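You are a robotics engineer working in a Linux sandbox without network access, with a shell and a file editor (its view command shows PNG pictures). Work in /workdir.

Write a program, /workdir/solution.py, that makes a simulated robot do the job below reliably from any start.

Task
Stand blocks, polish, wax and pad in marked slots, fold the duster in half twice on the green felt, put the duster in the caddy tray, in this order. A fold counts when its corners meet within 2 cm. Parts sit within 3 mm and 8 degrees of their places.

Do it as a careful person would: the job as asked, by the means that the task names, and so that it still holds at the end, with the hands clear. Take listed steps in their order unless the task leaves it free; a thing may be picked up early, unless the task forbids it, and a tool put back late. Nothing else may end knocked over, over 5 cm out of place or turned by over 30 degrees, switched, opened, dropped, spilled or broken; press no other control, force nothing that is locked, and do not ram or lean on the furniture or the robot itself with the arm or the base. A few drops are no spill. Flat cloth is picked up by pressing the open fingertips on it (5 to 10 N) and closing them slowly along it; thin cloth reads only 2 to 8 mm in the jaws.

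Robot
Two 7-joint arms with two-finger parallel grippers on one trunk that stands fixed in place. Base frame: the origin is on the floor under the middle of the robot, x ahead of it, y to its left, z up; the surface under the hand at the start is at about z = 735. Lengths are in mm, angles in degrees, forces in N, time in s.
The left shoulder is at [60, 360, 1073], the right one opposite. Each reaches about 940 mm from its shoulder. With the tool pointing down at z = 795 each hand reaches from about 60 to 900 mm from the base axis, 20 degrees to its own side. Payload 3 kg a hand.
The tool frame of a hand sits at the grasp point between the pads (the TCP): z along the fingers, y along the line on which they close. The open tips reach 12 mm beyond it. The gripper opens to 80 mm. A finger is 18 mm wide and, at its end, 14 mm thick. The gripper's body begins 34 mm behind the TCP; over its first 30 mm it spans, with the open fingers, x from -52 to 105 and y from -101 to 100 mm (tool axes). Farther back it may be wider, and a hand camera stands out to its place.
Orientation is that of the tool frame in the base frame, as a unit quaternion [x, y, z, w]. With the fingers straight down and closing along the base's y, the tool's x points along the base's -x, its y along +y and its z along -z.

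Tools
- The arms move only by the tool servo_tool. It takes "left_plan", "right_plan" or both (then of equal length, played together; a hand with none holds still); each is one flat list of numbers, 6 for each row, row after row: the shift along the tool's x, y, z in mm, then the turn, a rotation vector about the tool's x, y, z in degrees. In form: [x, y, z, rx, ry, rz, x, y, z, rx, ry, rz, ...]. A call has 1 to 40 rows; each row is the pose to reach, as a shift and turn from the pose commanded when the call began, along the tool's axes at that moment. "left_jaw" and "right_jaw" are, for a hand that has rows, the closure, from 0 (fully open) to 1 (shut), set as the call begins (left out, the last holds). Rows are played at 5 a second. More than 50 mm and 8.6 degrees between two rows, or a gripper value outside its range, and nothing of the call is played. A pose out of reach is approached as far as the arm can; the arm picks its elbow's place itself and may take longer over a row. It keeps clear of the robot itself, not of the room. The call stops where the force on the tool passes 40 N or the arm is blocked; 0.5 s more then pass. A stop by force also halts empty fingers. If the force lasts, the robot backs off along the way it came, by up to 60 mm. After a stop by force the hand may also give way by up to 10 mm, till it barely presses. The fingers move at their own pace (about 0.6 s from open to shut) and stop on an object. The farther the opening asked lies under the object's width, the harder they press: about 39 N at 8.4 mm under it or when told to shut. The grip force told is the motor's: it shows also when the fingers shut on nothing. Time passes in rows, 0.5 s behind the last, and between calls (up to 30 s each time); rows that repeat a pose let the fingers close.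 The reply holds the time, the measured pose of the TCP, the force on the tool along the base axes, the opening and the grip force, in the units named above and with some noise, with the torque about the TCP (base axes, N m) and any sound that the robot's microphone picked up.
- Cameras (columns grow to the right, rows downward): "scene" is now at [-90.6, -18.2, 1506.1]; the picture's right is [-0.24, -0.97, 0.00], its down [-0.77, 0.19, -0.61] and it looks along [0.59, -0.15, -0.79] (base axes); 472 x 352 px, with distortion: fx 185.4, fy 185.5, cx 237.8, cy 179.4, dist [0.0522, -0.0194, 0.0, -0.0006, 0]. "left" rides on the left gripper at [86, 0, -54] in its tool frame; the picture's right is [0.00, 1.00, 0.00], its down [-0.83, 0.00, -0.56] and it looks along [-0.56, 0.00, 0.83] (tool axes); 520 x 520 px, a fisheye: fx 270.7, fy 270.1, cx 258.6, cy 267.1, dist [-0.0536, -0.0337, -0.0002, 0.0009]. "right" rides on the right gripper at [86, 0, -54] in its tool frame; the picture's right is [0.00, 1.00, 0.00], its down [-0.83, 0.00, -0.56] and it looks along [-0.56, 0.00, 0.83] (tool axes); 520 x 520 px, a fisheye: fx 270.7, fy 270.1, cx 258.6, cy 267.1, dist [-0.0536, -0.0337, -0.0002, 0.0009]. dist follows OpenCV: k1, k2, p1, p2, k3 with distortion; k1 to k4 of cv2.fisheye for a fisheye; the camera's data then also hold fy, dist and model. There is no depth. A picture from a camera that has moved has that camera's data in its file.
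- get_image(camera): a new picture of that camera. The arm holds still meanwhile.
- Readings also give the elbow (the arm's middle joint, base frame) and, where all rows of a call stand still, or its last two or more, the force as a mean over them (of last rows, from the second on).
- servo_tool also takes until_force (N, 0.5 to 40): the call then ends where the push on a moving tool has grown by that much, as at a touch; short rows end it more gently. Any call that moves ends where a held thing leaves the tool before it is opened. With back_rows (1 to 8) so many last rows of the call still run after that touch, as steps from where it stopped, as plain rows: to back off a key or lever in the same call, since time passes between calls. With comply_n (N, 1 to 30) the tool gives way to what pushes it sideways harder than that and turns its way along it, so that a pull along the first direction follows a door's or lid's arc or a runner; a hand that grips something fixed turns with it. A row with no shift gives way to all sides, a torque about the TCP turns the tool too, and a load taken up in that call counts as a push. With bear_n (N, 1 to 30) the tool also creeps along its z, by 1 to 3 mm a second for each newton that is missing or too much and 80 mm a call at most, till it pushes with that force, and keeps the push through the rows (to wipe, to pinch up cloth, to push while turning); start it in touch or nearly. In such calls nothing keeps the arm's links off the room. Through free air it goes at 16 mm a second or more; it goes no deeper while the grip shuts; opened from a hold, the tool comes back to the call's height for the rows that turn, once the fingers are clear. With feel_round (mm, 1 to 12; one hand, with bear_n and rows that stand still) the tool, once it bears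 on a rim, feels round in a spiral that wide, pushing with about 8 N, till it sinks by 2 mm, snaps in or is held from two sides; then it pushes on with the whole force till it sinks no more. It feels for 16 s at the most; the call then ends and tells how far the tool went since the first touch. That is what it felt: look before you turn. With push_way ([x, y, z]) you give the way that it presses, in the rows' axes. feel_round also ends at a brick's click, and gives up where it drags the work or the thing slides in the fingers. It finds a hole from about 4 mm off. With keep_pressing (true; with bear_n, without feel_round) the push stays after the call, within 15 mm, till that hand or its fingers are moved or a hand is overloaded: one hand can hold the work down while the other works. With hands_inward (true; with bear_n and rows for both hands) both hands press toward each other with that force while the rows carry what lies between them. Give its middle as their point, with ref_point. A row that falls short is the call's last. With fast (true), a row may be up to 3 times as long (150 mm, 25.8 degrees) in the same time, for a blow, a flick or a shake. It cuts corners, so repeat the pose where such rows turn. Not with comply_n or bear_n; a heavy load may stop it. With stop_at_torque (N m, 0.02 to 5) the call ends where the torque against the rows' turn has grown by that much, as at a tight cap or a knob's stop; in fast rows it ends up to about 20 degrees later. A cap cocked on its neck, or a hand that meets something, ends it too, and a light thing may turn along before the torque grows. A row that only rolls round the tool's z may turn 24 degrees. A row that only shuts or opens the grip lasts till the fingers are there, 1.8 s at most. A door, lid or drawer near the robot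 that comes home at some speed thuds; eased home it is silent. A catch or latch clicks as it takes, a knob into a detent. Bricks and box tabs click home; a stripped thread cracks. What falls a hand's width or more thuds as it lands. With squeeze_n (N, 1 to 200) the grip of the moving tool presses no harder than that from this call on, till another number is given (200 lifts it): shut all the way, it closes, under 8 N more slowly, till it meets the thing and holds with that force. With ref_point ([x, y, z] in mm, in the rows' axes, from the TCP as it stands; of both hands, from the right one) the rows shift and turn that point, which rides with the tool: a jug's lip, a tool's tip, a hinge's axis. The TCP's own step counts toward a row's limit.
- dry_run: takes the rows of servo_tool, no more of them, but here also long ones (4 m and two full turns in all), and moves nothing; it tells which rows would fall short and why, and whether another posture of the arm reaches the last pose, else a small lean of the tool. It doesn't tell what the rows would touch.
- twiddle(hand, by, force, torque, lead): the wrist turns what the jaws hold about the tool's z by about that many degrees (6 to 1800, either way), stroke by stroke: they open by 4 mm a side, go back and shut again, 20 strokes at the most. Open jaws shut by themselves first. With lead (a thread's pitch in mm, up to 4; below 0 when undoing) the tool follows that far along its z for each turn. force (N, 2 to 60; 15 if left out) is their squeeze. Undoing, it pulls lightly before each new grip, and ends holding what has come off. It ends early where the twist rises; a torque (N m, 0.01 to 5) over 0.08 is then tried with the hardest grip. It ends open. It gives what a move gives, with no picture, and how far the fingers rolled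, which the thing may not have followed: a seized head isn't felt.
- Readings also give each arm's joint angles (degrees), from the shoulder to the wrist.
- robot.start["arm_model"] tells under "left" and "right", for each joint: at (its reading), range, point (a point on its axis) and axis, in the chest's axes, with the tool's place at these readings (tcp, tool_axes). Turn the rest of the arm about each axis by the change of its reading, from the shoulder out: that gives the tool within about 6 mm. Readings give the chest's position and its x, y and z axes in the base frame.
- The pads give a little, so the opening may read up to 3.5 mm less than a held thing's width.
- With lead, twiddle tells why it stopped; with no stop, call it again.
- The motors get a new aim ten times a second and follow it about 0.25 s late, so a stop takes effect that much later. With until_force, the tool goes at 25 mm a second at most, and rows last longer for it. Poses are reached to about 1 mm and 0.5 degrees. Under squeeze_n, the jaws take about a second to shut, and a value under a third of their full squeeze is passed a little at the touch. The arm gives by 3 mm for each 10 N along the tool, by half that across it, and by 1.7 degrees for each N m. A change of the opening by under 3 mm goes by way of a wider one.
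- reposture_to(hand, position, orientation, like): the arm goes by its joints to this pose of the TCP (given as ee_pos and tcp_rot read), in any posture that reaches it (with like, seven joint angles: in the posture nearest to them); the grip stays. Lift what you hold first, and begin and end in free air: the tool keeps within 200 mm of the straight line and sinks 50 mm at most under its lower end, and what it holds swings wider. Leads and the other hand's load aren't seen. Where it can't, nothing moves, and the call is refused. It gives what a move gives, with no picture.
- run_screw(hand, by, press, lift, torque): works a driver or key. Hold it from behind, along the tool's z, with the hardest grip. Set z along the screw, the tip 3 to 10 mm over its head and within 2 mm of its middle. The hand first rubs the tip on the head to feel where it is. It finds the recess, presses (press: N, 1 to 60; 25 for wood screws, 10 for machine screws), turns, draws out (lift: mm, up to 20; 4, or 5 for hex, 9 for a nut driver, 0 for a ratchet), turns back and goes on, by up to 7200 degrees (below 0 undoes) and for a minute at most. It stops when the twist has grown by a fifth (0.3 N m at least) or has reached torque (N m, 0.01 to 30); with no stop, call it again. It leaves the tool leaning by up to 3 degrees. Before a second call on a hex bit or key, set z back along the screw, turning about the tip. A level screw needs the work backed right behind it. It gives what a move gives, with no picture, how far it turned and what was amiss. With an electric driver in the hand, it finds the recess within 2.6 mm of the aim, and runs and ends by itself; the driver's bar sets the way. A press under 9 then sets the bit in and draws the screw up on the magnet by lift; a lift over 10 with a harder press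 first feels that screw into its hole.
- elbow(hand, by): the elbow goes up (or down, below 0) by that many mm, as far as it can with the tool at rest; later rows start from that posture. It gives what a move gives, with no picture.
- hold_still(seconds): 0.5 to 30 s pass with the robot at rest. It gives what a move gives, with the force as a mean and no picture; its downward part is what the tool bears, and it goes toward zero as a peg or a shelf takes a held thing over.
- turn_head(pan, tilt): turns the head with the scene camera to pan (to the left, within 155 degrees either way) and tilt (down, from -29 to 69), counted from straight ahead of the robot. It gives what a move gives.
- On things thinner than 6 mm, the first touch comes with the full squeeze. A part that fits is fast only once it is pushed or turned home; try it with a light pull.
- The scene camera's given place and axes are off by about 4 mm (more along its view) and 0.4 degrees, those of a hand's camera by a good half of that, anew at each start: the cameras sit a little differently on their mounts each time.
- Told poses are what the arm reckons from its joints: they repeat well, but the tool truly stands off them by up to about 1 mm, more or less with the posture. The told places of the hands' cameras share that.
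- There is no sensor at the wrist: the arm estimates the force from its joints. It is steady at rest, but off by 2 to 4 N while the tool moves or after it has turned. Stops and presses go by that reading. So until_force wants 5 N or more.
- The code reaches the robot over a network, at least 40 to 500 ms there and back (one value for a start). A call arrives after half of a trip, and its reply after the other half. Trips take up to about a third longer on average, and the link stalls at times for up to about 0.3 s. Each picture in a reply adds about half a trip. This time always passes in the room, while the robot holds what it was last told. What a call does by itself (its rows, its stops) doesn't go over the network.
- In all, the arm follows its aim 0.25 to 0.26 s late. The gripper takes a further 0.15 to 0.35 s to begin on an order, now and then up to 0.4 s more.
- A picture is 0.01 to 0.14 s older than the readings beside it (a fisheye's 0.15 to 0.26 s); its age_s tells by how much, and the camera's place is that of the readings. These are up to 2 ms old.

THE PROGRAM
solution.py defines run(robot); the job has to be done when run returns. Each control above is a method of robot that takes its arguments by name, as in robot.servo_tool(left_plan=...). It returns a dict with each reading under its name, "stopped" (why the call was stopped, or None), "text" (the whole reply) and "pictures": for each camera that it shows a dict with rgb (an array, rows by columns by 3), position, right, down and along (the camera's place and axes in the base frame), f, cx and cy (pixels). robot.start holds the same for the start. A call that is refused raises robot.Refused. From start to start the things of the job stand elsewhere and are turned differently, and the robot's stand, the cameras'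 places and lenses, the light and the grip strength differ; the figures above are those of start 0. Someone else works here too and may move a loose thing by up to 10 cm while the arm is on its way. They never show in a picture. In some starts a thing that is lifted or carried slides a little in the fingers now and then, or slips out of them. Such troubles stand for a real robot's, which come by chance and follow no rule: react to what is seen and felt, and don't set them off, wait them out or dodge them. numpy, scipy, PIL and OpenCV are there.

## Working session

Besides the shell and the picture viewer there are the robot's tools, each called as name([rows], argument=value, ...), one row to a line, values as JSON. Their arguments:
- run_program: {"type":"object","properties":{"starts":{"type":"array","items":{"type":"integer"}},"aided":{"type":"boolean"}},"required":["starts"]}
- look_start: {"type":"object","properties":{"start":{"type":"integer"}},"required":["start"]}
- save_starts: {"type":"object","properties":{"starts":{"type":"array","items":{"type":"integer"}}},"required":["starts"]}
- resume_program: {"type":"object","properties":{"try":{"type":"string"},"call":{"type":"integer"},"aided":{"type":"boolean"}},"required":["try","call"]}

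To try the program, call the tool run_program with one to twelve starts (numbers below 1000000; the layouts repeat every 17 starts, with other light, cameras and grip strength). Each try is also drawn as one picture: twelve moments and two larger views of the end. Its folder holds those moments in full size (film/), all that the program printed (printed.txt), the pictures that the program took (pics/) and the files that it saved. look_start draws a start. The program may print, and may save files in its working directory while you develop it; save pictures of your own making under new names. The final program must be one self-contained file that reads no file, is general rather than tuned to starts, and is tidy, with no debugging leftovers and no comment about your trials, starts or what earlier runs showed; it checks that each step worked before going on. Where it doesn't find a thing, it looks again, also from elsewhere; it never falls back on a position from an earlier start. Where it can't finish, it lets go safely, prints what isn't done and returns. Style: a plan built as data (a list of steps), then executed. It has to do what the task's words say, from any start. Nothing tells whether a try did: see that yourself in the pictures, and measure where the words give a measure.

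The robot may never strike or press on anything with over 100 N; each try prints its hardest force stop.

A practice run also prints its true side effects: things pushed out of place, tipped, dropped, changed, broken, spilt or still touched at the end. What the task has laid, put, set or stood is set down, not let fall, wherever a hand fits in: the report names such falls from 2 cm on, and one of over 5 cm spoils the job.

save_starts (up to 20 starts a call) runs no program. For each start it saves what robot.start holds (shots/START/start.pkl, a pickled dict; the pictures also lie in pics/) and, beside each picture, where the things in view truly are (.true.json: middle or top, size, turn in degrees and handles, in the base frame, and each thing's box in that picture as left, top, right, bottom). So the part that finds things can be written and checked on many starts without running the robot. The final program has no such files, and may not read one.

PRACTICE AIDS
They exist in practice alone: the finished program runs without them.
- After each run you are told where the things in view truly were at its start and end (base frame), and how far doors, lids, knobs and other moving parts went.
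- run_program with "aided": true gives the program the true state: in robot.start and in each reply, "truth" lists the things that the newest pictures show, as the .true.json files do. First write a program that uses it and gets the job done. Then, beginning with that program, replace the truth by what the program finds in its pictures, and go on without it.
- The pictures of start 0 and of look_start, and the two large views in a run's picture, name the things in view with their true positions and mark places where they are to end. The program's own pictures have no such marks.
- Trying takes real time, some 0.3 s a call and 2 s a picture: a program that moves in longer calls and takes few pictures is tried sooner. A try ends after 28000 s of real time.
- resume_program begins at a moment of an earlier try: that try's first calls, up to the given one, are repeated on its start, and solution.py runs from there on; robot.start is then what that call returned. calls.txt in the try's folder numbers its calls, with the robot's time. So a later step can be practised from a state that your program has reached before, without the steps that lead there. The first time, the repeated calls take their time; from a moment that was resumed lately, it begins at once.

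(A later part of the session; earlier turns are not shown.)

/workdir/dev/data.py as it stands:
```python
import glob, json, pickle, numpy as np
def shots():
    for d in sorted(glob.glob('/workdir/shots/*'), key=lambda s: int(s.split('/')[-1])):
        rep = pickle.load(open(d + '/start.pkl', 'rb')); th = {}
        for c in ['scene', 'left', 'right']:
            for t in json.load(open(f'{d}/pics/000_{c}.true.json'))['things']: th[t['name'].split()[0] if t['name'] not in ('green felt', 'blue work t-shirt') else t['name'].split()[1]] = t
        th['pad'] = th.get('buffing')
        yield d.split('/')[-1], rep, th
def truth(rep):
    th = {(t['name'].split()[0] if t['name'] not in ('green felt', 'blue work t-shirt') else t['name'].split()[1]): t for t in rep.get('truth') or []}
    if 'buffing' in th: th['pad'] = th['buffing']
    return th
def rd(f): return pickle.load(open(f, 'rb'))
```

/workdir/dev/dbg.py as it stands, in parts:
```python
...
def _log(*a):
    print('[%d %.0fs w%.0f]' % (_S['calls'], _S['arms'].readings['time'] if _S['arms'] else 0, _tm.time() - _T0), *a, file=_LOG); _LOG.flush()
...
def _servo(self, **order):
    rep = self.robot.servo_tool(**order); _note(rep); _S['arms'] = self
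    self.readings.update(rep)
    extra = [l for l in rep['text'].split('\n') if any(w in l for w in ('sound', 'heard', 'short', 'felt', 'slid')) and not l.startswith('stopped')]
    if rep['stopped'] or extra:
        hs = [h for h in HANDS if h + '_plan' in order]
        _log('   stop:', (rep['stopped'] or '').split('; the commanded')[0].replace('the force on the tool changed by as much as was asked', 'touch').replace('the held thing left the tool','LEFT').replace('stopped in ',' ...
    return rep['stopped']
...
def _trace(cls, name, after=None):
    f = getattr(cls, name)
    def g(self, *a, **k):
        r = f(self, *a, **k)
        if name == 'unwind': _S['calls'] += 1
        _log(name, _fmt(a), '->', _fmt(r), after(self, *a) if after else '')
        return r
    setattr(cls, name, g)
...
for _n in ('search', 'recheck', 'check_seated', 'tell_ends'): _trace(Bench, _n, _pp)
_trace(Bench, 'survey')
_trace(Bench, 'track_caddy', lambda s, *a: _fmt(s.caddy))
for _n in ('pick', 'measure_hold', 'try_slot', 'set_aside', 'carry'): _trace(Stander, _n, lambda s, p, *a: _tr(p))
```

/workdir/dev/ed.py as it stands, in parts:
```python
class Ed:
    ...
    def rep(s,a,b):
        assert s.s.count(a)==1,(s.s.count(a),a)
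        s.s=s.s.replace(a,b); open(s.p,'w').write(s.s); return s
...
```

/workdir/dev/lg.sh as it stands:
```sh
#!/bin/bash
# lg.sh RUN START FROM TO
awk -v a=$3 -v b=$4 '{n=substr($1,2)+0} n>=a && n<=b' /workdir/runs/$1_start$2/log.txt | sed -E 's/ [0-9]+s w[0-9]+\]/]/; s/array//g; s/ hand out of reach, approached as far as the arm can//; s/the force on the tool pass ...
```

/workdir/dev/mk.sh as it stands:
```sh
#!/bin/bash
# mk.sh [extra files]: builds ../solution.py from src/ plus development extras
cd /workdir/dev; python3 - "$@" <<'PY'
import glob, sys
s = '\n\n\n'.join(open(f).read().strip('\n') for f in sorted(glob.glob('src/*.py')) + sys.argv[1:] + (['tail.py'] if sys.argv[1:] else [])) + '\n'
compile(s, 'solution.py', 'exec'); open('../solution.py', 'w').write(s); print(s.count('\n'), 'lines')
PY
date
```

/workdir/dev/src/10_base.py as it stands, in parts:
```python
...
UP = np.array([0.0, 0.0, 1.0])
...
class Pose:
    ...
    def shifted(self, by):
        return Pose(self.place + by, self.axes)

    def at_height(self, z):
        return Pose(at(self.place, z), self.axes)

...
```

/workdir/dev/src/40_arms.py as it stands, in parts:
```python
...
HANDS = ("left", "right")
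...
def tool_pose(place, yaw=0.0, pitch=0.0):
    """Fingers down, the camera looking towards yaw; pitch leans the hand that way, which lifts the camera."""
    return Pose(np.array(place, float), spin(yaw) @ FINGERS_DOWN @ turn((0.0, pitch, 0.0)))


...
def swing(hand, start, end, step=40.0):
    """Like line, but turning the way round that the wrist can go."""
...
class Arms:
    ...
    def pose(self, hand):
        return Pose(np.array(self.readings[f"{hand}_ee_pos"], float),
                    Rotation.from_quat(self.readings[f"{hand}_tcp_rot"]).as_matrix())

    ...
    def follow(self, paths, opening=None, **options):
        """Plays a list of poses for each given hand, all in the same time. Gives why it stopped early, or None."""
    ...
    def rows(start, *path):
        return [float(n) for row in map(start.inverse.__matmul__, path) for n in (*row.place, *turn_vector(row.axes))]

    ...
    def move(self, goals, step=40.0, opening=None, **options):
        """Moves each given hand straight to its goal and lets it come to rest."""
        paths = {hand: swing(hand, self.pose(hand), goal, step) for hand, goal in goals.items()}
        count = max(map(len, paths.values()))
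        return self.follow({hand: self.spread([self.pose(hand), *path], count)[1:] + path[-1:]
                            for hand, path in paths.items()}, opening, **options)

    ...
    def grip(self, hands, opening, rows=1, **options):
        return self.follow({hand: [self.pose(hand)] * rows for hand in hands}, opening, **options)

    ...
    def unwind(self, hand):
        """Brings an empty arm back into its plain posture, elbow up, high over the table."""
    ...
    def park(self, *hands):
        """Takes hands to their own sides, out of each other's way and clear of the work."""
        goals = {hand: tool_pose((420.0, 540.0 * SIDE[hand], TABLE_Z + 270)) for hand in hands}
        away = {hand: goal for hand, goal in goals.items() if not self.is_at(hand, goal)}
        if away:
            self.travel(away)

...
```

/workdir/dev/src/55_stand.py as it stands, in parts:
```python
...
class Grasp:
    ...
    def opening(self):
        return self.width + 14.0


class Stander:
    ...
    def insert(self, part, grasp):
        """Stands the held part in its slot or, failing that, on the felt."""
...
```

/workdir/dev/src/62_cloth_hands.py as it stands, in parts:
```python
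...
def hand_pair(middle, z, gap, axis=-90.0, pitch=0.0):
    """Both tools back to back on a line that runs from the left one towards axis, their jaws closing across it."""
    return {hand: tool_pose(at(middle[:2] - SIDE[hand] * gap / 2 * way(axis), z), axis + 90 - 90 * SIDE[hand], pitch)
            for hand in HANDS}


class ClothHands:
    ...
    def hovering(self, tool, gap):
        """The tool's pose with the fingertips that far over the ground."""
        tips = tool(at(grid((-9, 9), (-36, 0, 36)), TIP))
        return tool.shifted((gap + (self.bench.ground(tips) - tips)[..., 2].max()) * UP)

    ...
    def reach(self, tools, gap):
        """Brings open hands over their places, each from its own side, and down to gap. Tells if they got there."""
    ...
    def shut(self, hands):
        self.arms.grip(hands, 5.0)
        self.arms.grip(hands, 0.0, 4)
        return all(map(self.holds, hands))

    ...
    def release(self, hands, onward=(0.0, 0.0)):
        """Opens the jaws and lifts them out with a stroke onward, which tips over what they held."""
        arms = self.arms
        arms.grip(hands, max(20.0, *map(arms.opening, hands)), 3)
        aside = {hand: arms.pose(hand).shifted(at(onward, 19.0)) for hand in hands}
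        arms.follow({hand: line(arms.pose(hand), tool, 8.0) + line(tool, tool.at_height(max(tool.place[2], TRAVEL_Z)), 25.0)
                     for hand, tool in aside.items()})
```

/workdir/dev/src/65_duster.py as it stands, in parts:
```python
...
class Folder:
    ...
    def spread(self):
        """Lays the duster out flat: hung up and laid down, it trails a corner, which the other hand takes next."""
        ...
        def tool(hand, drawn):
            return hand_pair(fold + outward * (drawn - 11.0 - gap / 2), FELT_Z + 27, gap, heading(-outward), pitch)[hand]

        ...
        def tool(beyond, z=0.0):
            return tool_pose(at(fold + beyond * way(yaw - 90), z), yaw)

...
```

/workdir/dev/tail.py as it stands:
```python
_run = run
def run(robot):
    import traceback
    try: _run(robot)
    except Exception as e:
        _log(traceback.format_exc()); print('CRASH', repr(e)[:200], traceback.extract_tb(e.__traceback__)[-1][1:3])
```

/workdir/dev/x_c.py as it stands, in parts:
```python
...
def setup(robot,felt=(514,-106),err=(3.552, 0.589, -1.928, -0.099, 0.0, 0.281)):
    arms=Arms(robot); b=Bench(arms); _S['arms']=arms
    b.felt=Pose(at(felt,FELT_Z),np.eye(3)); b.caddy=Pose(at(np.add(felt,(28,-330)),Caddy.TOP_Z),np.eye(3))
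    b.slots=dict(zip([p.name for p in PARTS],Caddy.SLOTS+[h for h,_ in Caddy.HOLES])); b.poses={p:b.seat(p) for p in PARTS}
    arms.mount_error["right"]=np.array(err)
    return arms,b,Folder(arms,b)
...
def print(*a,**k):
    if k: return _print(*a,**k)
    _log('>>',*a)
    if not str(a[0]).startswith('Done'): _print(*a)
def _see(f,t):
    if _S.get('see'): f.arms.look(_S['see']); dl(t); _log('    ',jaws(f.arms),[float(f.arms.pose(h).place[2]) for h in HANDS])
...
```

View /workdir/runs/055_start12/film/08_555s.png

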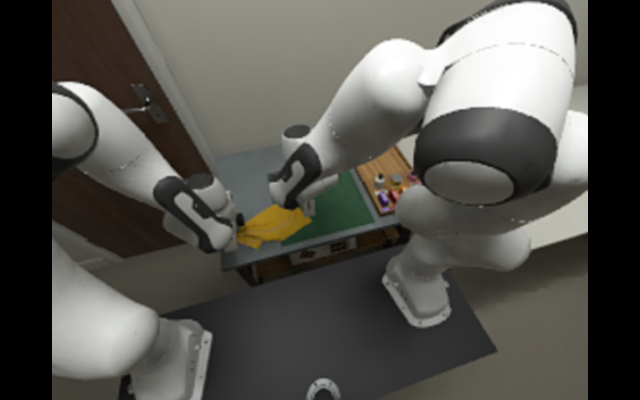

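```bash
cd /workdir/dev; python3 - <<'E'
from ed import Ed
e=Ed('dbg.py')
e.rep("*['%s %.1f/%.0fN' % (self.pose(h).place.round(), self.opening(h), self.readings[h+'_grip_force']) for h in hs])",
"*['%s %.1f/%.0fN' % (self.pose(h).place.round(), self.opening(h), self.readings[h+'_grip_force']) for h in hs], *([np.round(self.readings[h+'_joint angles']).astype(int) for h in HANDS] if 'as was asked' not in (rep['stopped'] or '') else []))")
e.rep("        if name == 'unwind': _S['calls'] += 1\n","        if name in ('unwind', 'can_reach'): _S['calls'] += 1\n")
e.rep("_trace(Bench, 'survey')\n","_trace(Bench, 'survey')\n_trace(Arms, 'can_reach')\n")
E
cat ed.py | head -20
cat > x_e.py <<'E'
def run(robot):
    arms,b,f=setup(robot,(464,-156),[0,0,0,0,0,0])
    def rd(t): _log(t,*[(k,arms.readings['right_'+k]) for k in ('ee_pos','contact_force','wrist_torque','joint angles','elbow')])
    rd('start'); p=arms.pose('right')
    for i in range(6):
        arms.grip(['right'],None,1,bear_n=6.0); rd('bear'); 
        if arms.readings['stopped']: _log(arms.readings['text'])
    arms.move({'right':p}); rd('up')
    arms.grip(['right'],None,5,bear_n=6.0); rd('bear5')
    arms.move({'right':p}); rd('up')
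    for z in (753,752,751,750,749):
        arms.move({'right':p.at_height(z)}); rd('plain')
    arms.move({'right':p}); rd('up')
    f.hands.release(HANDS); arms.park(*HANDS)
    arms.unwind('right'); f.hands.reach({'right':p},5.0); rd('unwound')
    arms.grip(['right'],None,5,bear_n=6.0); rd('bear5')
    f.hands.release(HANDS); arms.park(*HANDS); arms.unwind('right'); arms.unwind('left')
    import re
    def dry(stages):
        paths={h:[arms.pose(h)] for h in HANDS}
        for tools,n in stages:
            for h in HANDS: paths[h]+=arms.spread([paths[h][-1],*swing(h,paths[h][-1],tools[h])],n)[1:]
        t=robot.dry_run(**{h+'_plan':arms.rows(*paths[h]) for h in HANDS})['text']
        return t
    first=True
    for mid in ((540,0),(540,-50),(490,-50),(590,-50),(540,-100)):
        for axis in (-115,-125,-135):
            out=[]
            for pitch in (-12,-20):
                for dz in (105,30):
                    t=hand_pair(np.array(mid,float),764,122,axis,pitch); w=hand_pair(np.array(mid,float),870,330,axis,pitch)
                    txt=dry([(w,10),({'left':t['left'],'right':w['right'].at_height(764+dz)},3),({'left':t['left'],'right':t['right'].at_height(764+dz)},4),(t,3)])
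                    if first: _log(txt); first=False
                    out.append(' '.join(m[0][0]+m[1] for m in re.findall(r'(left|right):.*?row (\d+)',txt)) or 'ok')
            _log(mid,axis,out)
E
./mk.sh dbg.py x_c.py x_e.py
```

```text
class Ed:
    def __init__(s,p): s.p='/workdir/dev/'+p; s.s=open(s.p).read()
    def rep(s,a,b):
        assert s.s.count(a)==1,(s.s.count(a),a)
        s.s=s.s.replace(a,b); open(s.p,'w').write(s.s); return s
    def cut(s,a,b,new):
        i=s.s.index(a); j=s.s.index(b,i) if b else len(s.s)
        s.s=s.s[:i]+new+s.s[j:]; open(s.p,'w').write(s.s); return s
2113 lines
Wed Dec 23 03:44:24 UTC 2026
```

resume_program(try="055_start12", call=277, aided=true)

```text
start 12: the program ran to its end; ended at 551 s after 90 calls; force stops 4, the hardest at 40 N; side effects: none; picture: runs/056_start12/film.png
truly, at the start (base frame, mm): purple sanding block middle [583.0, -57.0, 767.0], turned 124.0 degrees; red sanding block middle [527.0, 90.0, 765.0], turned 53.0 degrees; orange sanding block middle [281.0, 64.0, 765.0], turned -139.0 degrees; green sanding block middle [306.0, -72.0, 767.0], turned -172.0 degrees; blue sanding block middle [435.0, 172.0, 765.0], turned -121.0 degrees; polish bottle middle [527.0, -121.0, 784.0], turned -158.0 degrees; wax tin middle [399.0, 98.0, 762.0], turned -66.0 degrees; buffing pad middle [349.0, -4.0, 775.0], turned -73.0 degrees; duster middle [718.0, 95.0, 751.0], its own corners [[634.0, 149.0, 744.0], [710.0, 194.0, 738.0], [763.0, 4.0, 736.0], [652.0, 46.0, 737.0]], 28% lying open; green felt top [464.0, -156.0, 737.0], turned 90.0 degrees; caddy tray top [576.0, -486.0, 741.0], turned -90.0 degrees; finishing caddy middle [492.0, -486.0, 752.0], turned -90.0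 degrees; door lever middle [872.0, 412.0, 1021.0], turned to -0.0 degrees (shut 0.0, open 40.0)
truly, at the end (base frame, mm): purple sanding block middle [341.0, -392.0, 773.0], turned -89.0 degrees; red sanding block middle [342.0, -438.0, 773.0], turned 90.0 degrees; orange sanding block middle [343.0, -485.0, 773.0], turned -90.0 degrees; green sanding block middle [341.0, -532.0, 773.0], turned 90.0 degrees; blue sanding block middle [341.0, -579.0, 773.0], turned -90.0 degrees; polish bottle middle [420.0, -407.0, 790.0], turned -158.0 degrees; wax tin middle [421.0, -486.0, 770.0], turned -66.0 degrees; buffing pad middle [421.0, -563.0, 781.0], turned -72.0 degrees; duster middle [382.0, 56.0, 745.0], its own corners [[354.0, -37.0, 741.0], [357.0, -104.0, 740.0], [310.0, 133.0, 736.0], [423.0, 122.0, 736.0]], 43% lying open; green felt top [464.0, -156.0, 737.0], turned 90.0 degrees; caddy tray top [576.0, -485.0, 741.0], turned -90.0 degrees; finishing caddy middle [492.0, -485.0, 752.0], turned -90.0 degrees; door lever middle [872.0, 412.0, 1021.0], turned to -0.0 degrees (shut 0.0, open 40.0)
truly, parts that move: door lever turns from 0 (shut) to 40 (open) degrees: -0 at the start, -0 to -0 on the way, -0 at the end
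```

```bash
cd /workdir; cut -c1-330 runs/056*/log.txt | sed "s/'//g"
```

```text
[0 499s w686] start (ee_pos, [371.7, -68.5, 754.7]) (contact_force, [0.4, 0.2, -0.6]) (wrist_torque, [-0.02, 0.02, -0.09]) (joint angles, [-86.4, -33.4, 140.8, 142.5, 64.0, 22.5, -91.0]) (elbow, [98.1, -130.0, 1302.1])
[1 500s w690] bear (ee_pos, [371.7, -68.6, 752.4]) (contact_force, [0.0, 0.4, -0.5]) (wrist_torque, [0.0, -0.05, -0.06]) (joint angles, [-86.8, -33.8, 141.3, 142.2, 64.5, 22.4, -91.4]) (elbow, [98.0, -127.9, 1300.1])
[2 501s w694] bear (ee_pos, [371.4, -68.4, 751.1]) (contact_force, [0.4, -0.2, 1.2]) (wrist_torque, [0.03, 0.06, 0.05]) (joint angles, [-87.0, -34.0, 141.6, 142.1, 64.9, 22.4, -91.7]) (elbow, [99.0, -127.0, 1299.1])
[3 502s w697] bear (ee_pos, [371.4, -68.4, 751.1]) (contact_force, [1.1, -0.1, 0.9]) (wrist_torque, [0.15, 0.12, 0.03]) (joint angles, [-87.0, -34.0, 141.6, 142.1, 64.8, 22.5, -91.7]) (elbow, [99.0, -127.0, 1299.1])
[4 502s w700] bear (ee_pos, [371.0, -68.4, 751.3]) (contact_force, [0.0, -0.3, -0.3]) (wrist_torque, [0.02, -0.01, -0.03]) (joint angles, [-87.0, -33.9, 141.5, 142.1, 64.8, 22.6, -91.8]) (elbow, [99.0, -128.1, 1299.1])
[5 503s w704]    stop: row 1 (right hand): the force on the tool passed its limit at 40 N (the readings are from after the stop) [] [371. -68. 751.] 43.9/0N [ 22  19   2 158 -19   2 -47] [-87 -34 142 142  65  23 -92]
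[5 503s w704] bear (ee_pos, [371.0, -68.5, 751.3]) (contact_force, [-0.5, -0.1, -0.4]) (wrist_torque, [-0.07, -0.04, -0.02]) (joint angles, [-86.9, -33.9, 141.5, 142.2, 64.8, 22.6, -91.7]) (elbow, [99.0, -128.1, 1299.1])
[5 503s w704] time: 503.1
left_ee_pos: [379.3, 184.9, 756.8]
left_tcp_rot: [0.708, 0.706, 0.001, 0.0]
left_contact_force: [-0.1, -1.6, 1.9]
left_wrist_torque: [-0.2, -0.24, -0.08]
left_width: 1.9
left_grip_force: 22.1
left_joint angles: [22.1, 19.2, 2.1, 158.5, -18.8, 2.5, -47.1]
left_elbow: [227.1, 289.1, 1344.0]
right_ee_pos: [371.0, -68.5, 751.3]
right_tcp_rot: [-0.697, 0.718, 0.0, 0.0]
right_contact_force: [-0.5, -0.1, -0.4]
right_wrist_torque: [-0.07, -0.04, -0.02]
right_width: 43.9
right_grip_force: 0.0
right_joint angles: [-86.9, -33.9, 141.5, 142.2, 64.8, 22.6, -91.7]
right_elbow: [99.0, -128.1, 1299.1]
right joints allow a turn about the tools z of: [210.0, -130.0]
chest position: [0.2, 0.2, 1073.0]
chest axes: [[1.0, 0.0, 0.0], [0.0, 1.0, -0.0002], [0.0, 0.0002, 1.0]]
head pan, tilt: [-16.2, 54.8]
stops so far: 1, the hardest at 40 N
stopped in row 1 (right hand): the force on the tool passed its limit at 40 N (the readings are from after the stop); the commanded pose is now the measured one
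[6 504s w707] bear (ee_pos, [370.9, -68.5, 751.0]) (contact_force, [-0.3, -0.2, 1.5]) (wrist_torque, [-0.12, 0.0, -0.05]) (joint angles, [-87.0, -34.0, 141.6, 142.1, 65.0, 22.6, -91.8]) (elbow, [98.8, -127.0, 1299.1])
[7 505s w711] up (ee_pos, [372.1, -68.8, 752.7]) (contact_force, [-0.9, -0.2, -1.9]) (wrist_torque, [-0.06, 0.06, 0.08]) (joint angles, [-86.7, -33.8, 141.1, 142.2, 64.5, 22.7, -91.5]) (elbow, [99.2, -128.1, 1300.1])
[8 507s w718]    stop: row 5 (right hand): the force on the tool passed its limit at 40 N (the readings are from after the stop) [] [371. -69. 752.] 43.9/0N [ 22  19   2 158 -19   2 -47] [-87 -34 141 142  65  23 -92]
[8 507s w718] bear5 (ee_pos, [371.3, -68.7, 751.5]) (contact_force, [-0.6, -0.4, -0.2]) (wrist_torque, [0.07, -0.07, 0.08]) (joint angles, [-86.9, -33.9, 141.3, 142.1, 64.8, 22.7, -91.8]) (elbow, [99.2, -127.9, 1299.2])
[9 508s w722] up (ee_pos, [372.5, -68.7, 753.5]) (contact_force, [-0.4, -0.3, -2.0]) (wrist_torque, [0.06, -0.07, 0.04]) (joint angles, [-86.6, -33.8, 140.9, 142.2, 64.5, 22.8, -91.5]) (elbow, [98.1, -128.0, 1300.0])
[10 509s w726] plain (ee_pos, [371.8, -67.5, 753.3]) (contact_force, [-0.1, -0.9, -2.0]) (wrist_torque, [0.09, -0.11, 0.04]) (joint angles, [-86.4, -33.8, 140.9, 142.2, 64.4, 22.8, -91.3]) (elbow, [98.1, -128.0, 1300.0])
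[11 510s w729] plain (ee_pos, [371.2, -68.7, 751.8]) (contact_force, [-0.5, -0.9, -0.9]) (wrist_torque, [0.03, -0.08, 0.17]) (joint angles, [-86.7, -33.9, 141.2, 142.2, 64.9, 22.6, -91.8]) (elbow, [98.1, -127.8, 1299.1])
[12 511s w733] plain (ee_pos, [371.2, -68.7, 751.9]) (contact_force, [-0.6, -0.8, -1.0]) (wrist_torque, [0.04, -0.05, 0.15]) (joint angles, [-86.7, -33.9, 141.2, 142.2, 64.9, 22.6, -91.7]) (elbow, [98.1, -127.8, 1299.1])
[13 512s w736] plain (ee_pos, [372.1, -69.1, 751.0]) (contact_force, [-2.6, -3.8, 12.9]) (wrist_torque, [-0.06, 0.21, 0.09]) (joint angles, [-87.0, -34.1, 141.4, 142.0, 65.2, 22.7, -92.1]) (elbow, [99.0, -127.0, 1297.9])
[14 513s w741]    stop: row 2 (right hand): the force on the tool passed its limit at 40 N (the readings are from after the stop) [] [372. -68. 751.] 43.9/0N [ 22  19   2 158 -19   2 -47] [-87 -34 141 142  65  23 -92]
[14 513s w741] plain (ee_pos, [372.2, -68.2, 750.7]) (contact_force, [-2.9, -1.4, 4.0]) (wrist_torque, [0.01, 0.17, 0.03]) (joint angles, [-86.9, -34.2, 141.4, 141.9, 65.1, 22.8, -91.9]) (elbow, [99.0, -127.0, 1297.9])
[15 514s w745] up (ee_pos, [372.2, -68.5, 754.3]) (contact_force, [0.1, 0.9, -3.2]) (wrist_torque, [-0.1, 0.01, -0.01]) (joint angles, [-86.3, -33.7, 140.6, 142.3, 64.3, 22.9, -91.3]) (elbow, [97.0, -128.9, 1301.0])
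[20 524s w763] unwind (right) -> None [-3.1, -22.5, 3.1, 149.4, 1.3, 52.9, -0.9]
[22 530s w771] reach True [array([-0.4, -0.4, -0.5])]
[22 530s w771] unwound (ee_pos, [371.8, -68.5, 754.8]) (contact_force, [-0.4, -0.4, -0.5]) (wrist_torque, [0.01, -0.11, 0.05]) (joint angles, [32.8, 23.9, 6.4, 147.5, -19.7, 9.2, -30.2]) (elbow, [225.9, -241.9, 1329.0])
[23 532s w777]    stop: row 5 (right hand): the force on the tool passed its limit at 40 N (the readings are from after the stop) [] [372. -69. 751.] 43.9/0N [-28 -20   1 151   1  50 -27] [ 32  25   7 147 -20   9 -31]
[23 532s w777] bear5 (ee_pos, [371.9, -68.6, 751.2]) (contact_force, [1.2, -0.5, -1.4]) (wrist_torque, [0.11, 0.12, -0.04]) (joint angles, [32.1, 24.6, 7.0, 147.2, -19.5, 9.1, -30.8]) (elbow, [228.9, -241.9, 1325.9])
[28 541s w792] unwind (right) -> None [-7.3, -22.7, 7.4, 149.3, 3.1, 53.2, -2.5]
[30 543s w795] unwind (left) -> None [-2.8, -22.5, 2.9, 149.3, 1.2, 53.2, -0.6]
[30 543s w796] every row is in reach
[30 543s w798] (540, 0) -115 [ok, ok, ok, ok]
[30 543s w800] (540, 0) -125 [ok, ok, ok, ok]
[30 543s w803] (540, 0) -135 [ok, ok, ok, ok]
[30 543s w806] (540, -50) -115 [ok, ok, ok, ok]
[30 543s w808] (540, -50) -125 [ok, ok, ok, ok]
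[30 543s w810] (540, -50) -135 [ok, ok, ok, ok]
[30 543s w813] (490, -50) -115 [ok, ok, ok, ok]
[30 543s w816] (490, -50) -125 [ok, ok, ok, ok]
[30 543s w819] (490, -50) -135 [ok, ok, ok, ok]
[30 543s w821] (590, -50) -115 [ok, ok, ok, ok]
[30 543s w823] (590, -50) -125 [ok, ok, ok, ok]
[30 543s w824] (590, -50) -135 [ok, ok, ok, ok]
[30 543s w828] (540, -100) -115 [ok, ok, ok, ok]
[30 543s w831] (540, -100) -125 [ok, ok, ok, ok]
[30 543s w833] (540, -100) -135 [ok, ok, ok, ok]
```

```bash
cd /workdir/dev; ./lg.sh 055 12 96 114 230;  ./lg.sh 055 12 148 185 200; python3 - <<'E'
import sys,glob; sys.path.insert(0,'.')
from lib import *
for f in sorted(glob.glob('../runs/055_start12/p*.pkl')):
    if 'sight' in f or 'insert' in f:
        r=rd(f); print(f.split('/')[-1][:4], r['right_ee_pos'], np.round(r['right_joint angles']), r['right_elbow'])
E
```

```text
[97] pick (purple block, G(right w20 True foot [-1.3 0.1 47.5] up [0.3 0.1])) -> True TRUE [582.0, -57.0, 767.0] yaw 124.0 tilt 0
[98] carry (purple block, G(right w20 True foot [-1.3 0.1 47.5] up [0.3 0.1]), P([ 341.5 -390.9 816.6] [ 0. -179.6 -0.3])) -> True TRUE [343.0, -391.0, 821.0] yaw -90.0 tilt 0
[99] measure_hold (purple block, G(right w20 True foot [-2.8 0.5 47.5] up [1.7 0.5]), V) -> True TRUE [343.0, -391.0, 821.0] yaw -90.0 tilt 0
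[99] track_caddy (V, (arr)) -> True P([ 492.8 -485.3 768.9] [-0. 0. -0.])
[105] stop: ["right: row 7 (row 7: the arm would meet the robot's body; short by 3.0 mm and 0.0 degrees)"] [ 341. -392. 807.] 19.6/22N
[106] stop: ["right: row 2 (row 2: the arm would meet the robot's body; short by 6.0 mm and 0.0 degrees)"] [ 341. -392. 807.] 19.6/22N
[107] stop: ["right: row 2 (row 2: the arm would meet the robot's body; short by 6.0 mm and 0.0 degrees)"] [ 341. -392. 807.] 19.6/22N
[107] try_slot (purple block, G(right w20 True foot [-2.8 0.5 47.5] up [1.7 0.5]), (0, 0)) -> False TRUE [342.0, -391.0, 789.0] yaw -90.0 tilt 1
[109] measure_hold (purple block, G(right w20 True foot [-2.7 0.5 47.5] up [1.7 0.5]), V) -> True TRUE [342.0, -391.0, 808.0] yaw -89.0 tilt 1
[109] track_caddy (V, (arr)) -> True P([ 492.9 -485.4 769.1] [-0. 0. -0.1])
[111] stop: ["right: row 9 (row 9: the arm would meet the robot's body; short by 5.0 mm and 0.0 degrees)"] [ 341. -392. 806.] 19.6/22N
[112] stop: ["right: row 2 (row 2: the arm would meet the robot's body; short by 6.0 mm and 0.0 degrees)"] [ 341. -392. 806.] 19.6/22N
[113] stop: ["right: row 2 (row 2: the arm would meet the robot's body; short by 6.0 mm and 0.0 degrees)"] [ 341. -392. 806.] 19.6/22N
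[113] try_slot (purple block, G(right w20 True foot [-2.7 0.5 47.5] up [1.7 0.5]), (0, 0)) -> False TRUE [343.0, -392.0, 788.0] yaw -89.0 tilt 1
[149] stop: row 13 (right hand): touch [] [ 341. -392. 792.] 19.6/22N
[149] try_slot (purple block, G(right w20 True foot [-2.6 0.6 47.5] up [2. 0.3]), (0.70, -0.80)) -> True TRUE [342.0, -392.0, 773.0] yaw -89.0 tilt 1
[151] stop: ['right: row 1 (row 1: joint 4 at its end (1 is at the shoulder); short by 4.0 mm and 0.0 degrees)'] [ 341. -393. 802.] 27.8/0N
[153] stop: ['right: row 1 (row 1: joint 4 at its end (1 is at the shoulder); short by 19.0 mm and 0.0 degrees)'] [ 340. -393. 802.] 41.5/0N
[154] track_caddy (V) -> True P([ 492.4 -484.9 769.2] [-0. 0. -0.2])
[154] check_seated (purple block, V) -> None P([ 342.2 -390.4 743.1] [-0. 0. -0.2]) TRUE [341.0, -392.0, 773.0] yaw -89.0 tilt 0
[155] stop: ['right: row 1 (row 1: joint 4 at its end (1 is at the shoulder); short by 32.0 mm and 0.0 degrees)'] [ 341. -393. 804.] 41.5/0N
[156] unwind (right) -> None [-2.4, -22.4, 2.3, 149.3, 1.2, 53.3, -0.8]
[158] recheck (pad, V) -> None P([348.2 -2.6 737.4] [ 0.1 0.1 -0. ]) TRUE [349.0, -4.0, 775.0] yaw -73.0 tilt 0
[158] recheck (orange block, V) -> None P([307.8 69.1 744.9] [50.1 92.4 92.9]) TRUE [333.0, 85.0, 745.0] yaw -147.0 tilt 90
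[158] recheck (wax, V) -> None P([399.5 99.2 734.7] [ 0. -0.5 0.1]) TRUE [399.0, 98.0, 762.0] yaw -66.0 tilt 0
[161] pick (orange block, G(right w50 False foot [47.5 0.3 8.6] up [-57.3 -0.3])) -> True TRUE [332.0, 85.0, 745.0] yaw -124.0 tilt 90
[162] carry (orange block, G(right w50 False foot [47.5 0.3 8.6] up [-57.3 -0.3]), P([ 378. -156. 755.7] [-127.6 127. -0. ])) -> True TRUE [377.0, -175.0, 761.0] yaw -92.0 tilt 88
[164] stop: row 4 (right hand): touch [] [ 378. -155. 758.] 49.5/22N
[166] set_aside (orange block, G(right w50 False foot [47.5 0.3 8.6] up [-57.3 -0.3])) -> None TRUE [379.0, -174.0, 747.0] yaw 96.0 tilt 90
[168] recheck (orange block, V) -> None P([ 377.6 -203. 747.2] [ 0.2 126.8 127.4]) TRUE [379.0, -174.0, 747.0] yaw 96.0 tilt 90
[171] pick (orange block, G(right w50 False foot [28. 0.3 39.2] up [-41.3 -0. ])) -> True TRUE [378.0, -174.0, 747.0] yaw -37.0 tilt 90
[172] carry (orange block, G(right w50 False foot [28. 0.3 39.2] up [-41.3 -0. ]), P([ 382.7 -163.5 784.3] [-128.1 73.6 54.6])) -> True TRUE [378.0, -155.0, 783.0] yaw -60.0 tilt 1
[174] stop: row 5 (right hand): touch [] [ 383. -164. 785.] 49.6/22N
[176] set_aside (orange block, G(right w50 False foot [28. 0.3 39.2] up [-41.3 -0. ])) -> None TRUE [379.0, -156.0, 767.0] yaw -59.0 tilt 0
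[178] unwind (right) -> None [-3.2, -22.7, 3.2, 149.5, 1.4, 53.0, -0.9]
[180] recheck (orange block, V) -> None P([ 378.9 -155.2 737.5] [ 0.8 -0.1 -150.1]) TRUE [379.0, -156.0, 767.0] yaw -59.0 tilt 0
[183] pick (orange block, G(right w20 True foot [ 0.6 0. 48.5] up [-0.2 0.2])) -> True TRUE [378.0, -155.0, 767.0] yaw -60.0 tilt 0
[184] carry (orange block, G(right w20 True foot [ 0.6 0. 48.5] up [-0.2 0.2]), P([ 342.4 -484.6 817.7] [ 0.3 179.8 0.3])) -> True TRUE [341.0, -485.0, 834.0] yaw -90.0 tilt 0
[185] measure_hold (orange block, G(right w20 True foot [ 0.2 0.9 48.5] up [-0.5 0.2]), V) -> True TRUE [341.0, -485.0, 834.0] yaw -90.0 tilt 0
[185] track_caddy (V, (arr)) -> True P([ 492.8 -484.5 769. ] [ 0. 0. -0.2])
p022 [342.3, -579.0, 838.0] [-23.  -0. -15. 164.  -2.  17. -36.] [122.9, -410.1, 1389.0]
p029 [345.5, -578.2, 880.2] [-24.  -9. -15. 163.  -7.  26. -33.] [76.9, -391.1, 1397.8]
p056 [340.9, -438.4, 838.1] [ 98.  52. -89. 168.  82.  53. -66.] [106.1, -100.0, 1264.9]
p067 [341.7, -438.1, 880.4] [ 106.   55. -102.  169.   71.   58.  -62.] [69.1, -97.9, 1268.1]
p076 [343.4, -530.7, 840.4] [-12.  -5. -21. 168.  -7.  16. -26.] [103.7, -399.9, 1394.0]
p079 [324.4, -531.6, 845.6] [-11.  -9. -26. 174.  -6.  10. -32.] [78.1, -401.0, 1397.1]
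p081 [333.0, -532.7, 840.2] [-10.  -6. -24. 170.  -6.  14. -29.] [96.1, -401.0, 1395.0]
p092 [332.3, -532.9, 880.2] [-13. -16. -24. 170. -14.  25. -24.] [35.9, -389.0, 1397.0]
p099 [341.2, -390.8, 838.8] [ 40. -16. -61. 174. -45.  20.  24.] [68.1, -447.8, 1387.2]
p109 [340.5, -391.4, 825.4] [ 51. -13. -71. 173. -43.  18.  22.] [93.0, -443.2, 1387.1]
p115 [341.8, -392.7, 825.5] [ 49. -12. -69. 173. -40.  17.  19.] [95.0, -437.1, 1387.9]
p125 [340.8, -392.7, 825.4] [ 51. -13. -72. 173. -44.  18.  22.] [93.0, -443.1, 1386.8]
p135 [340.5, -392.6, 825.7] [ 49. -12. -69. 173. -42.  18.  21.] [94.0, -438.9, 1388.2]
p145 [341.3, -391.6, 825.2] [ 47. -11. -66. 173. -39.  17.  19.] [97.0, -430.1, 1390.0]
p154 [340.4, -392.9, 802.5] [ 105.   -2. -117.  174.  -16.    8.    4.] [144.0, -387.9, 1387.0]
p185 [340.9, -484.9, 852.9] [-21. -11.  -3. 173.  -2.  18. -22.] [76.9, -371.9, 1399.1]
p187 [342.5, -484.6, 826.3] [-19.  -3.  -5. 172.   1.  11. -25.] [117.8, -387.0, 1392.9]
p198 [342.5, -484.3, 880.4] [-19. -18.  -6. 173.  -2.  25. -23.] [39.1, -361.1, 1399.1]
p205 [422.8, -406.7, 852.6] [-13.  -2.   6. 162.   0.  20. -98.] [129.2, -366.8, 1392.1]
p212 [420.2, -404.9, 880.2] [-12.  -9.   6. 163.   2.  26. -98.] [95.0, -358.9, 1398.1]
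p220 [421.3, -483.9, 831.9] [ -42.    4.   21.  159.   -5.   17. -105.] [154.0, -403.9, 1383.2]
p227 [420.6, -484.9, 879.8] [ -41.   -6.   23.  160.    5.   26. -112.] [113.1, -363.1, 1394.9]
p235 [419.4, -562.1, 834.3] [ -76.   10.   42.  153.  -20.   20. -105.] [142.1, -457.1, 1374.0]
p246 [421.1, -562.4, 880.5] [ -78.   -2.   49.  154.    2.   27. -120.] [130.0, -390.0, 1390.2]
```

```bash
cd /workdir/dev
cat > x_e.py <<'E'
def run(robot):
    arms,b,f=setup(robot,(464,-156),[0,0,0,0,0,0]); H=f.hands
    p=arms.pose('right')
    def push(): return arms.readings['right_contact_force'][2]
    def trial(tool,force,widths):
        arms.move({'right':tool.shifted(12*UP)},opening=44); arms.move({'right':tool}); arms.grip(['right'],None,2); zero=push(); tr=[]
        for i in range(12):
            m=force-(push()-zero); tr.append((arms.pose('right').place[2],push()))
            if abs(m)<2: break
            arms.follow({'right':[arms.pose('right').shifted(-np.clip(m/6,-1.3,1.3)*UP)]*2})
        _log('press',np.array(tr).round(1).tolist()); tr=[]
        for w in widths:
            arms.grip(['right'],w); tr.append((arms.pose('right').place[2],push(),arms.opening('right')))
        _log('close',np.array(tr).round(1).tolist())
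        arms.move({'right':arms.pose('right').shifted(5*UP)}); H.shut(['right']); _S['see']='right'; _see(f,'x'); arms.grip(['right'],30,2); arms.move({'right':arms.pose('right').shifted(30*UP)})
    trial(p,7.5,(36,29,22))
    trial(H.hovering(tool_pose((445,-25,0),0),4),7.5,(36,29,22))
    trial(H.hovering(tool_pose((400,10,0),60),4),7.5,(33,22))
E
./mk.sh dbg.py x_c.py x_e.py
```

```text
2096 lines
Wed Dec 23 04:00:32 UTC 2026
```

resume_program(try="055_start12", call=277, aided=true)

```text
start 12: the program ran to its end; ended at 571 s after 58 calls; force stops 2, the hardest at 40 N; side effects: duster is still touched; picture: runs/057_start12/film.png
truly, at the start (base frame, mm): purple sanding block middle [583.0, -57.0, 767.0], turned 124.0 degrees; red sanding block middle [527.0, 90.0, 765.0], turned 53.0 degrees; orange sanding block middle [281.0, 64.0, 765.0], turned -139.0 degrees; green sanding block middle [306.0, -72.0, 767.0], turned -172.0 degrees; blue sanding block middle [435.0, 172.0, 765.0], turned -121.0 degrees; polish bottle middle [527.0, -121.0, 784.0], turned -158.0 degrees; wax tin middle [399.0, 98.0, 762.0], turned -66.0 degrees; buffing pad middle [349.0, -4.0, 775.0], turned -73.0 degrees; duster middle [718.0, 95.0, 751.0], its own corners [[634.0, 149.0, 744.0], [710.0, 194.0, 738.0], [763.0, 4.0, 736.0], [652.0, 46.0, 737.0]], 28% lying open; green felt top [464.0, -156.0, 737.0], turned 90.0 degrees; caddy tray top [576.0, -486.0, 741.0], turned -90.0 degrees; finishing caddy middle [492.0, -486.0, 752.0], turned -90.0 degrees; door lever middle [872.0, 412.0, 1021.0], turned to -0.0 degrees (shut 0.0, open 40.0)
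truly, at the end (base frame, mm): duster middle [384.0, 56.0, 743.0], its own corners [[355.0, -37.0, 742.0], [364.0, -105.0, 739.0], [310.0, 133.0, 736.0], [425.0, 126.0, 741.0]], 41% lying open
truly, parts that move: door lever turns from 0 (shut) to 40 (open) degrees: -0 at the start, -0 to -0 on the way, -0 at the end
```

```bash
cd /workdir; cut -c1-250 runs/057*/log.txt | sed "s/'//g"
```

```text
[8 508s w38]    stop: row 2 (right hand): the force on the tool passed its limit at 40 N (the readings are from after the stop) [] [371. -68. 751.] 43.9/0N [ 22  19   2 158 -19   2 -47] [-87 -34 142 142  65  23 -92]
[13 515s w59]    stop: row 2 (right hand): the force on the tool passed its limit at 40 N (the readings are from after the stop) [] [371. -68. 751.] 43.9/0N [ 22  19   2 158 -19   2 -47] [-87 -34 141 142  65  23 -92]
[15 517s w65] press [[755.0, -0.2], [753.9, -0.2], [752.8, -0.5], [751.4, -0.7], [751.2, -0.3], [750.8, 30.3], [753.0, -2.5], [752.1, -2.6], [751.3, -1.9], [751.1, -0.5], [750.9, 14.8], [751.8, -2.6]]
[18 522s w80] close [[751.1, -0.6, 34.9], [751.0, 2.5, 28.3], [751.1, 1.6, 22.2]]
[21 526s w90] shut False ([(0.0, 17.3)], [array([371., -68., 755.])])
[22 526s w91] x open 0.41 top 767.0 [[354,-37,741],[356,-104,739],[310,133,736],[423,122,738]] 01:67 02:175 12:241 03:173 13:235 23:113
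[22 526s w91]      [(1.9, 22.2), (0.0, 17.3)] [756.8, 755.1]
[33 540s w128] press [[753.8, -2.9], [752.8, -2.5], [752.1, -1.6], [751.8, 0.4], [751.3, 2.3], [751.3, 2.4], [751.3, 3.5]]
[36 544s w142] close [[751.2, 3.1, 38.2], [751.5, 3.2, 28.8], [751.6, 1.8, 22.2]]
[39 548s w157] shut True ([(1.9, 21.8)], [array([445., -25., 754.])])
[40 548s w158] x open 0.4 top 768.0 [[355,-37,743],[365,-105,739],[310,133,736],[424,125,741]] 01:68 02:175 12:244 03:176 13:237 23:114
[40 548s w158]      [(1.9, 21.7), (1.9, 21.8)] [756.8, 753.8]
[50 561s w200] press [[753.2, -1.6], [752.4, -0.8], [752.0, 1.3], [751.7, 3.4], [751.7, 3.5], [751.5, 6.3]]
[52 564s w215] close [[751.5, 6.7, 32.2], [751.6, 3.7, 22.2]]
[55 568s w228] shut False ([(0.0, 17.1)], [array([401.,  10., 754.])])
[56 568s w229] x open 0.41 top 765.0 [[355,-37,742],[364,-105,739],[310,133,736],[425,126,741]] 01:68 02:175 12:244 03:177 13:238 23:115
[56 568s w229]      [(1.9, 22.0), (0.0, 17.1)] [756.8, 754.1]
```

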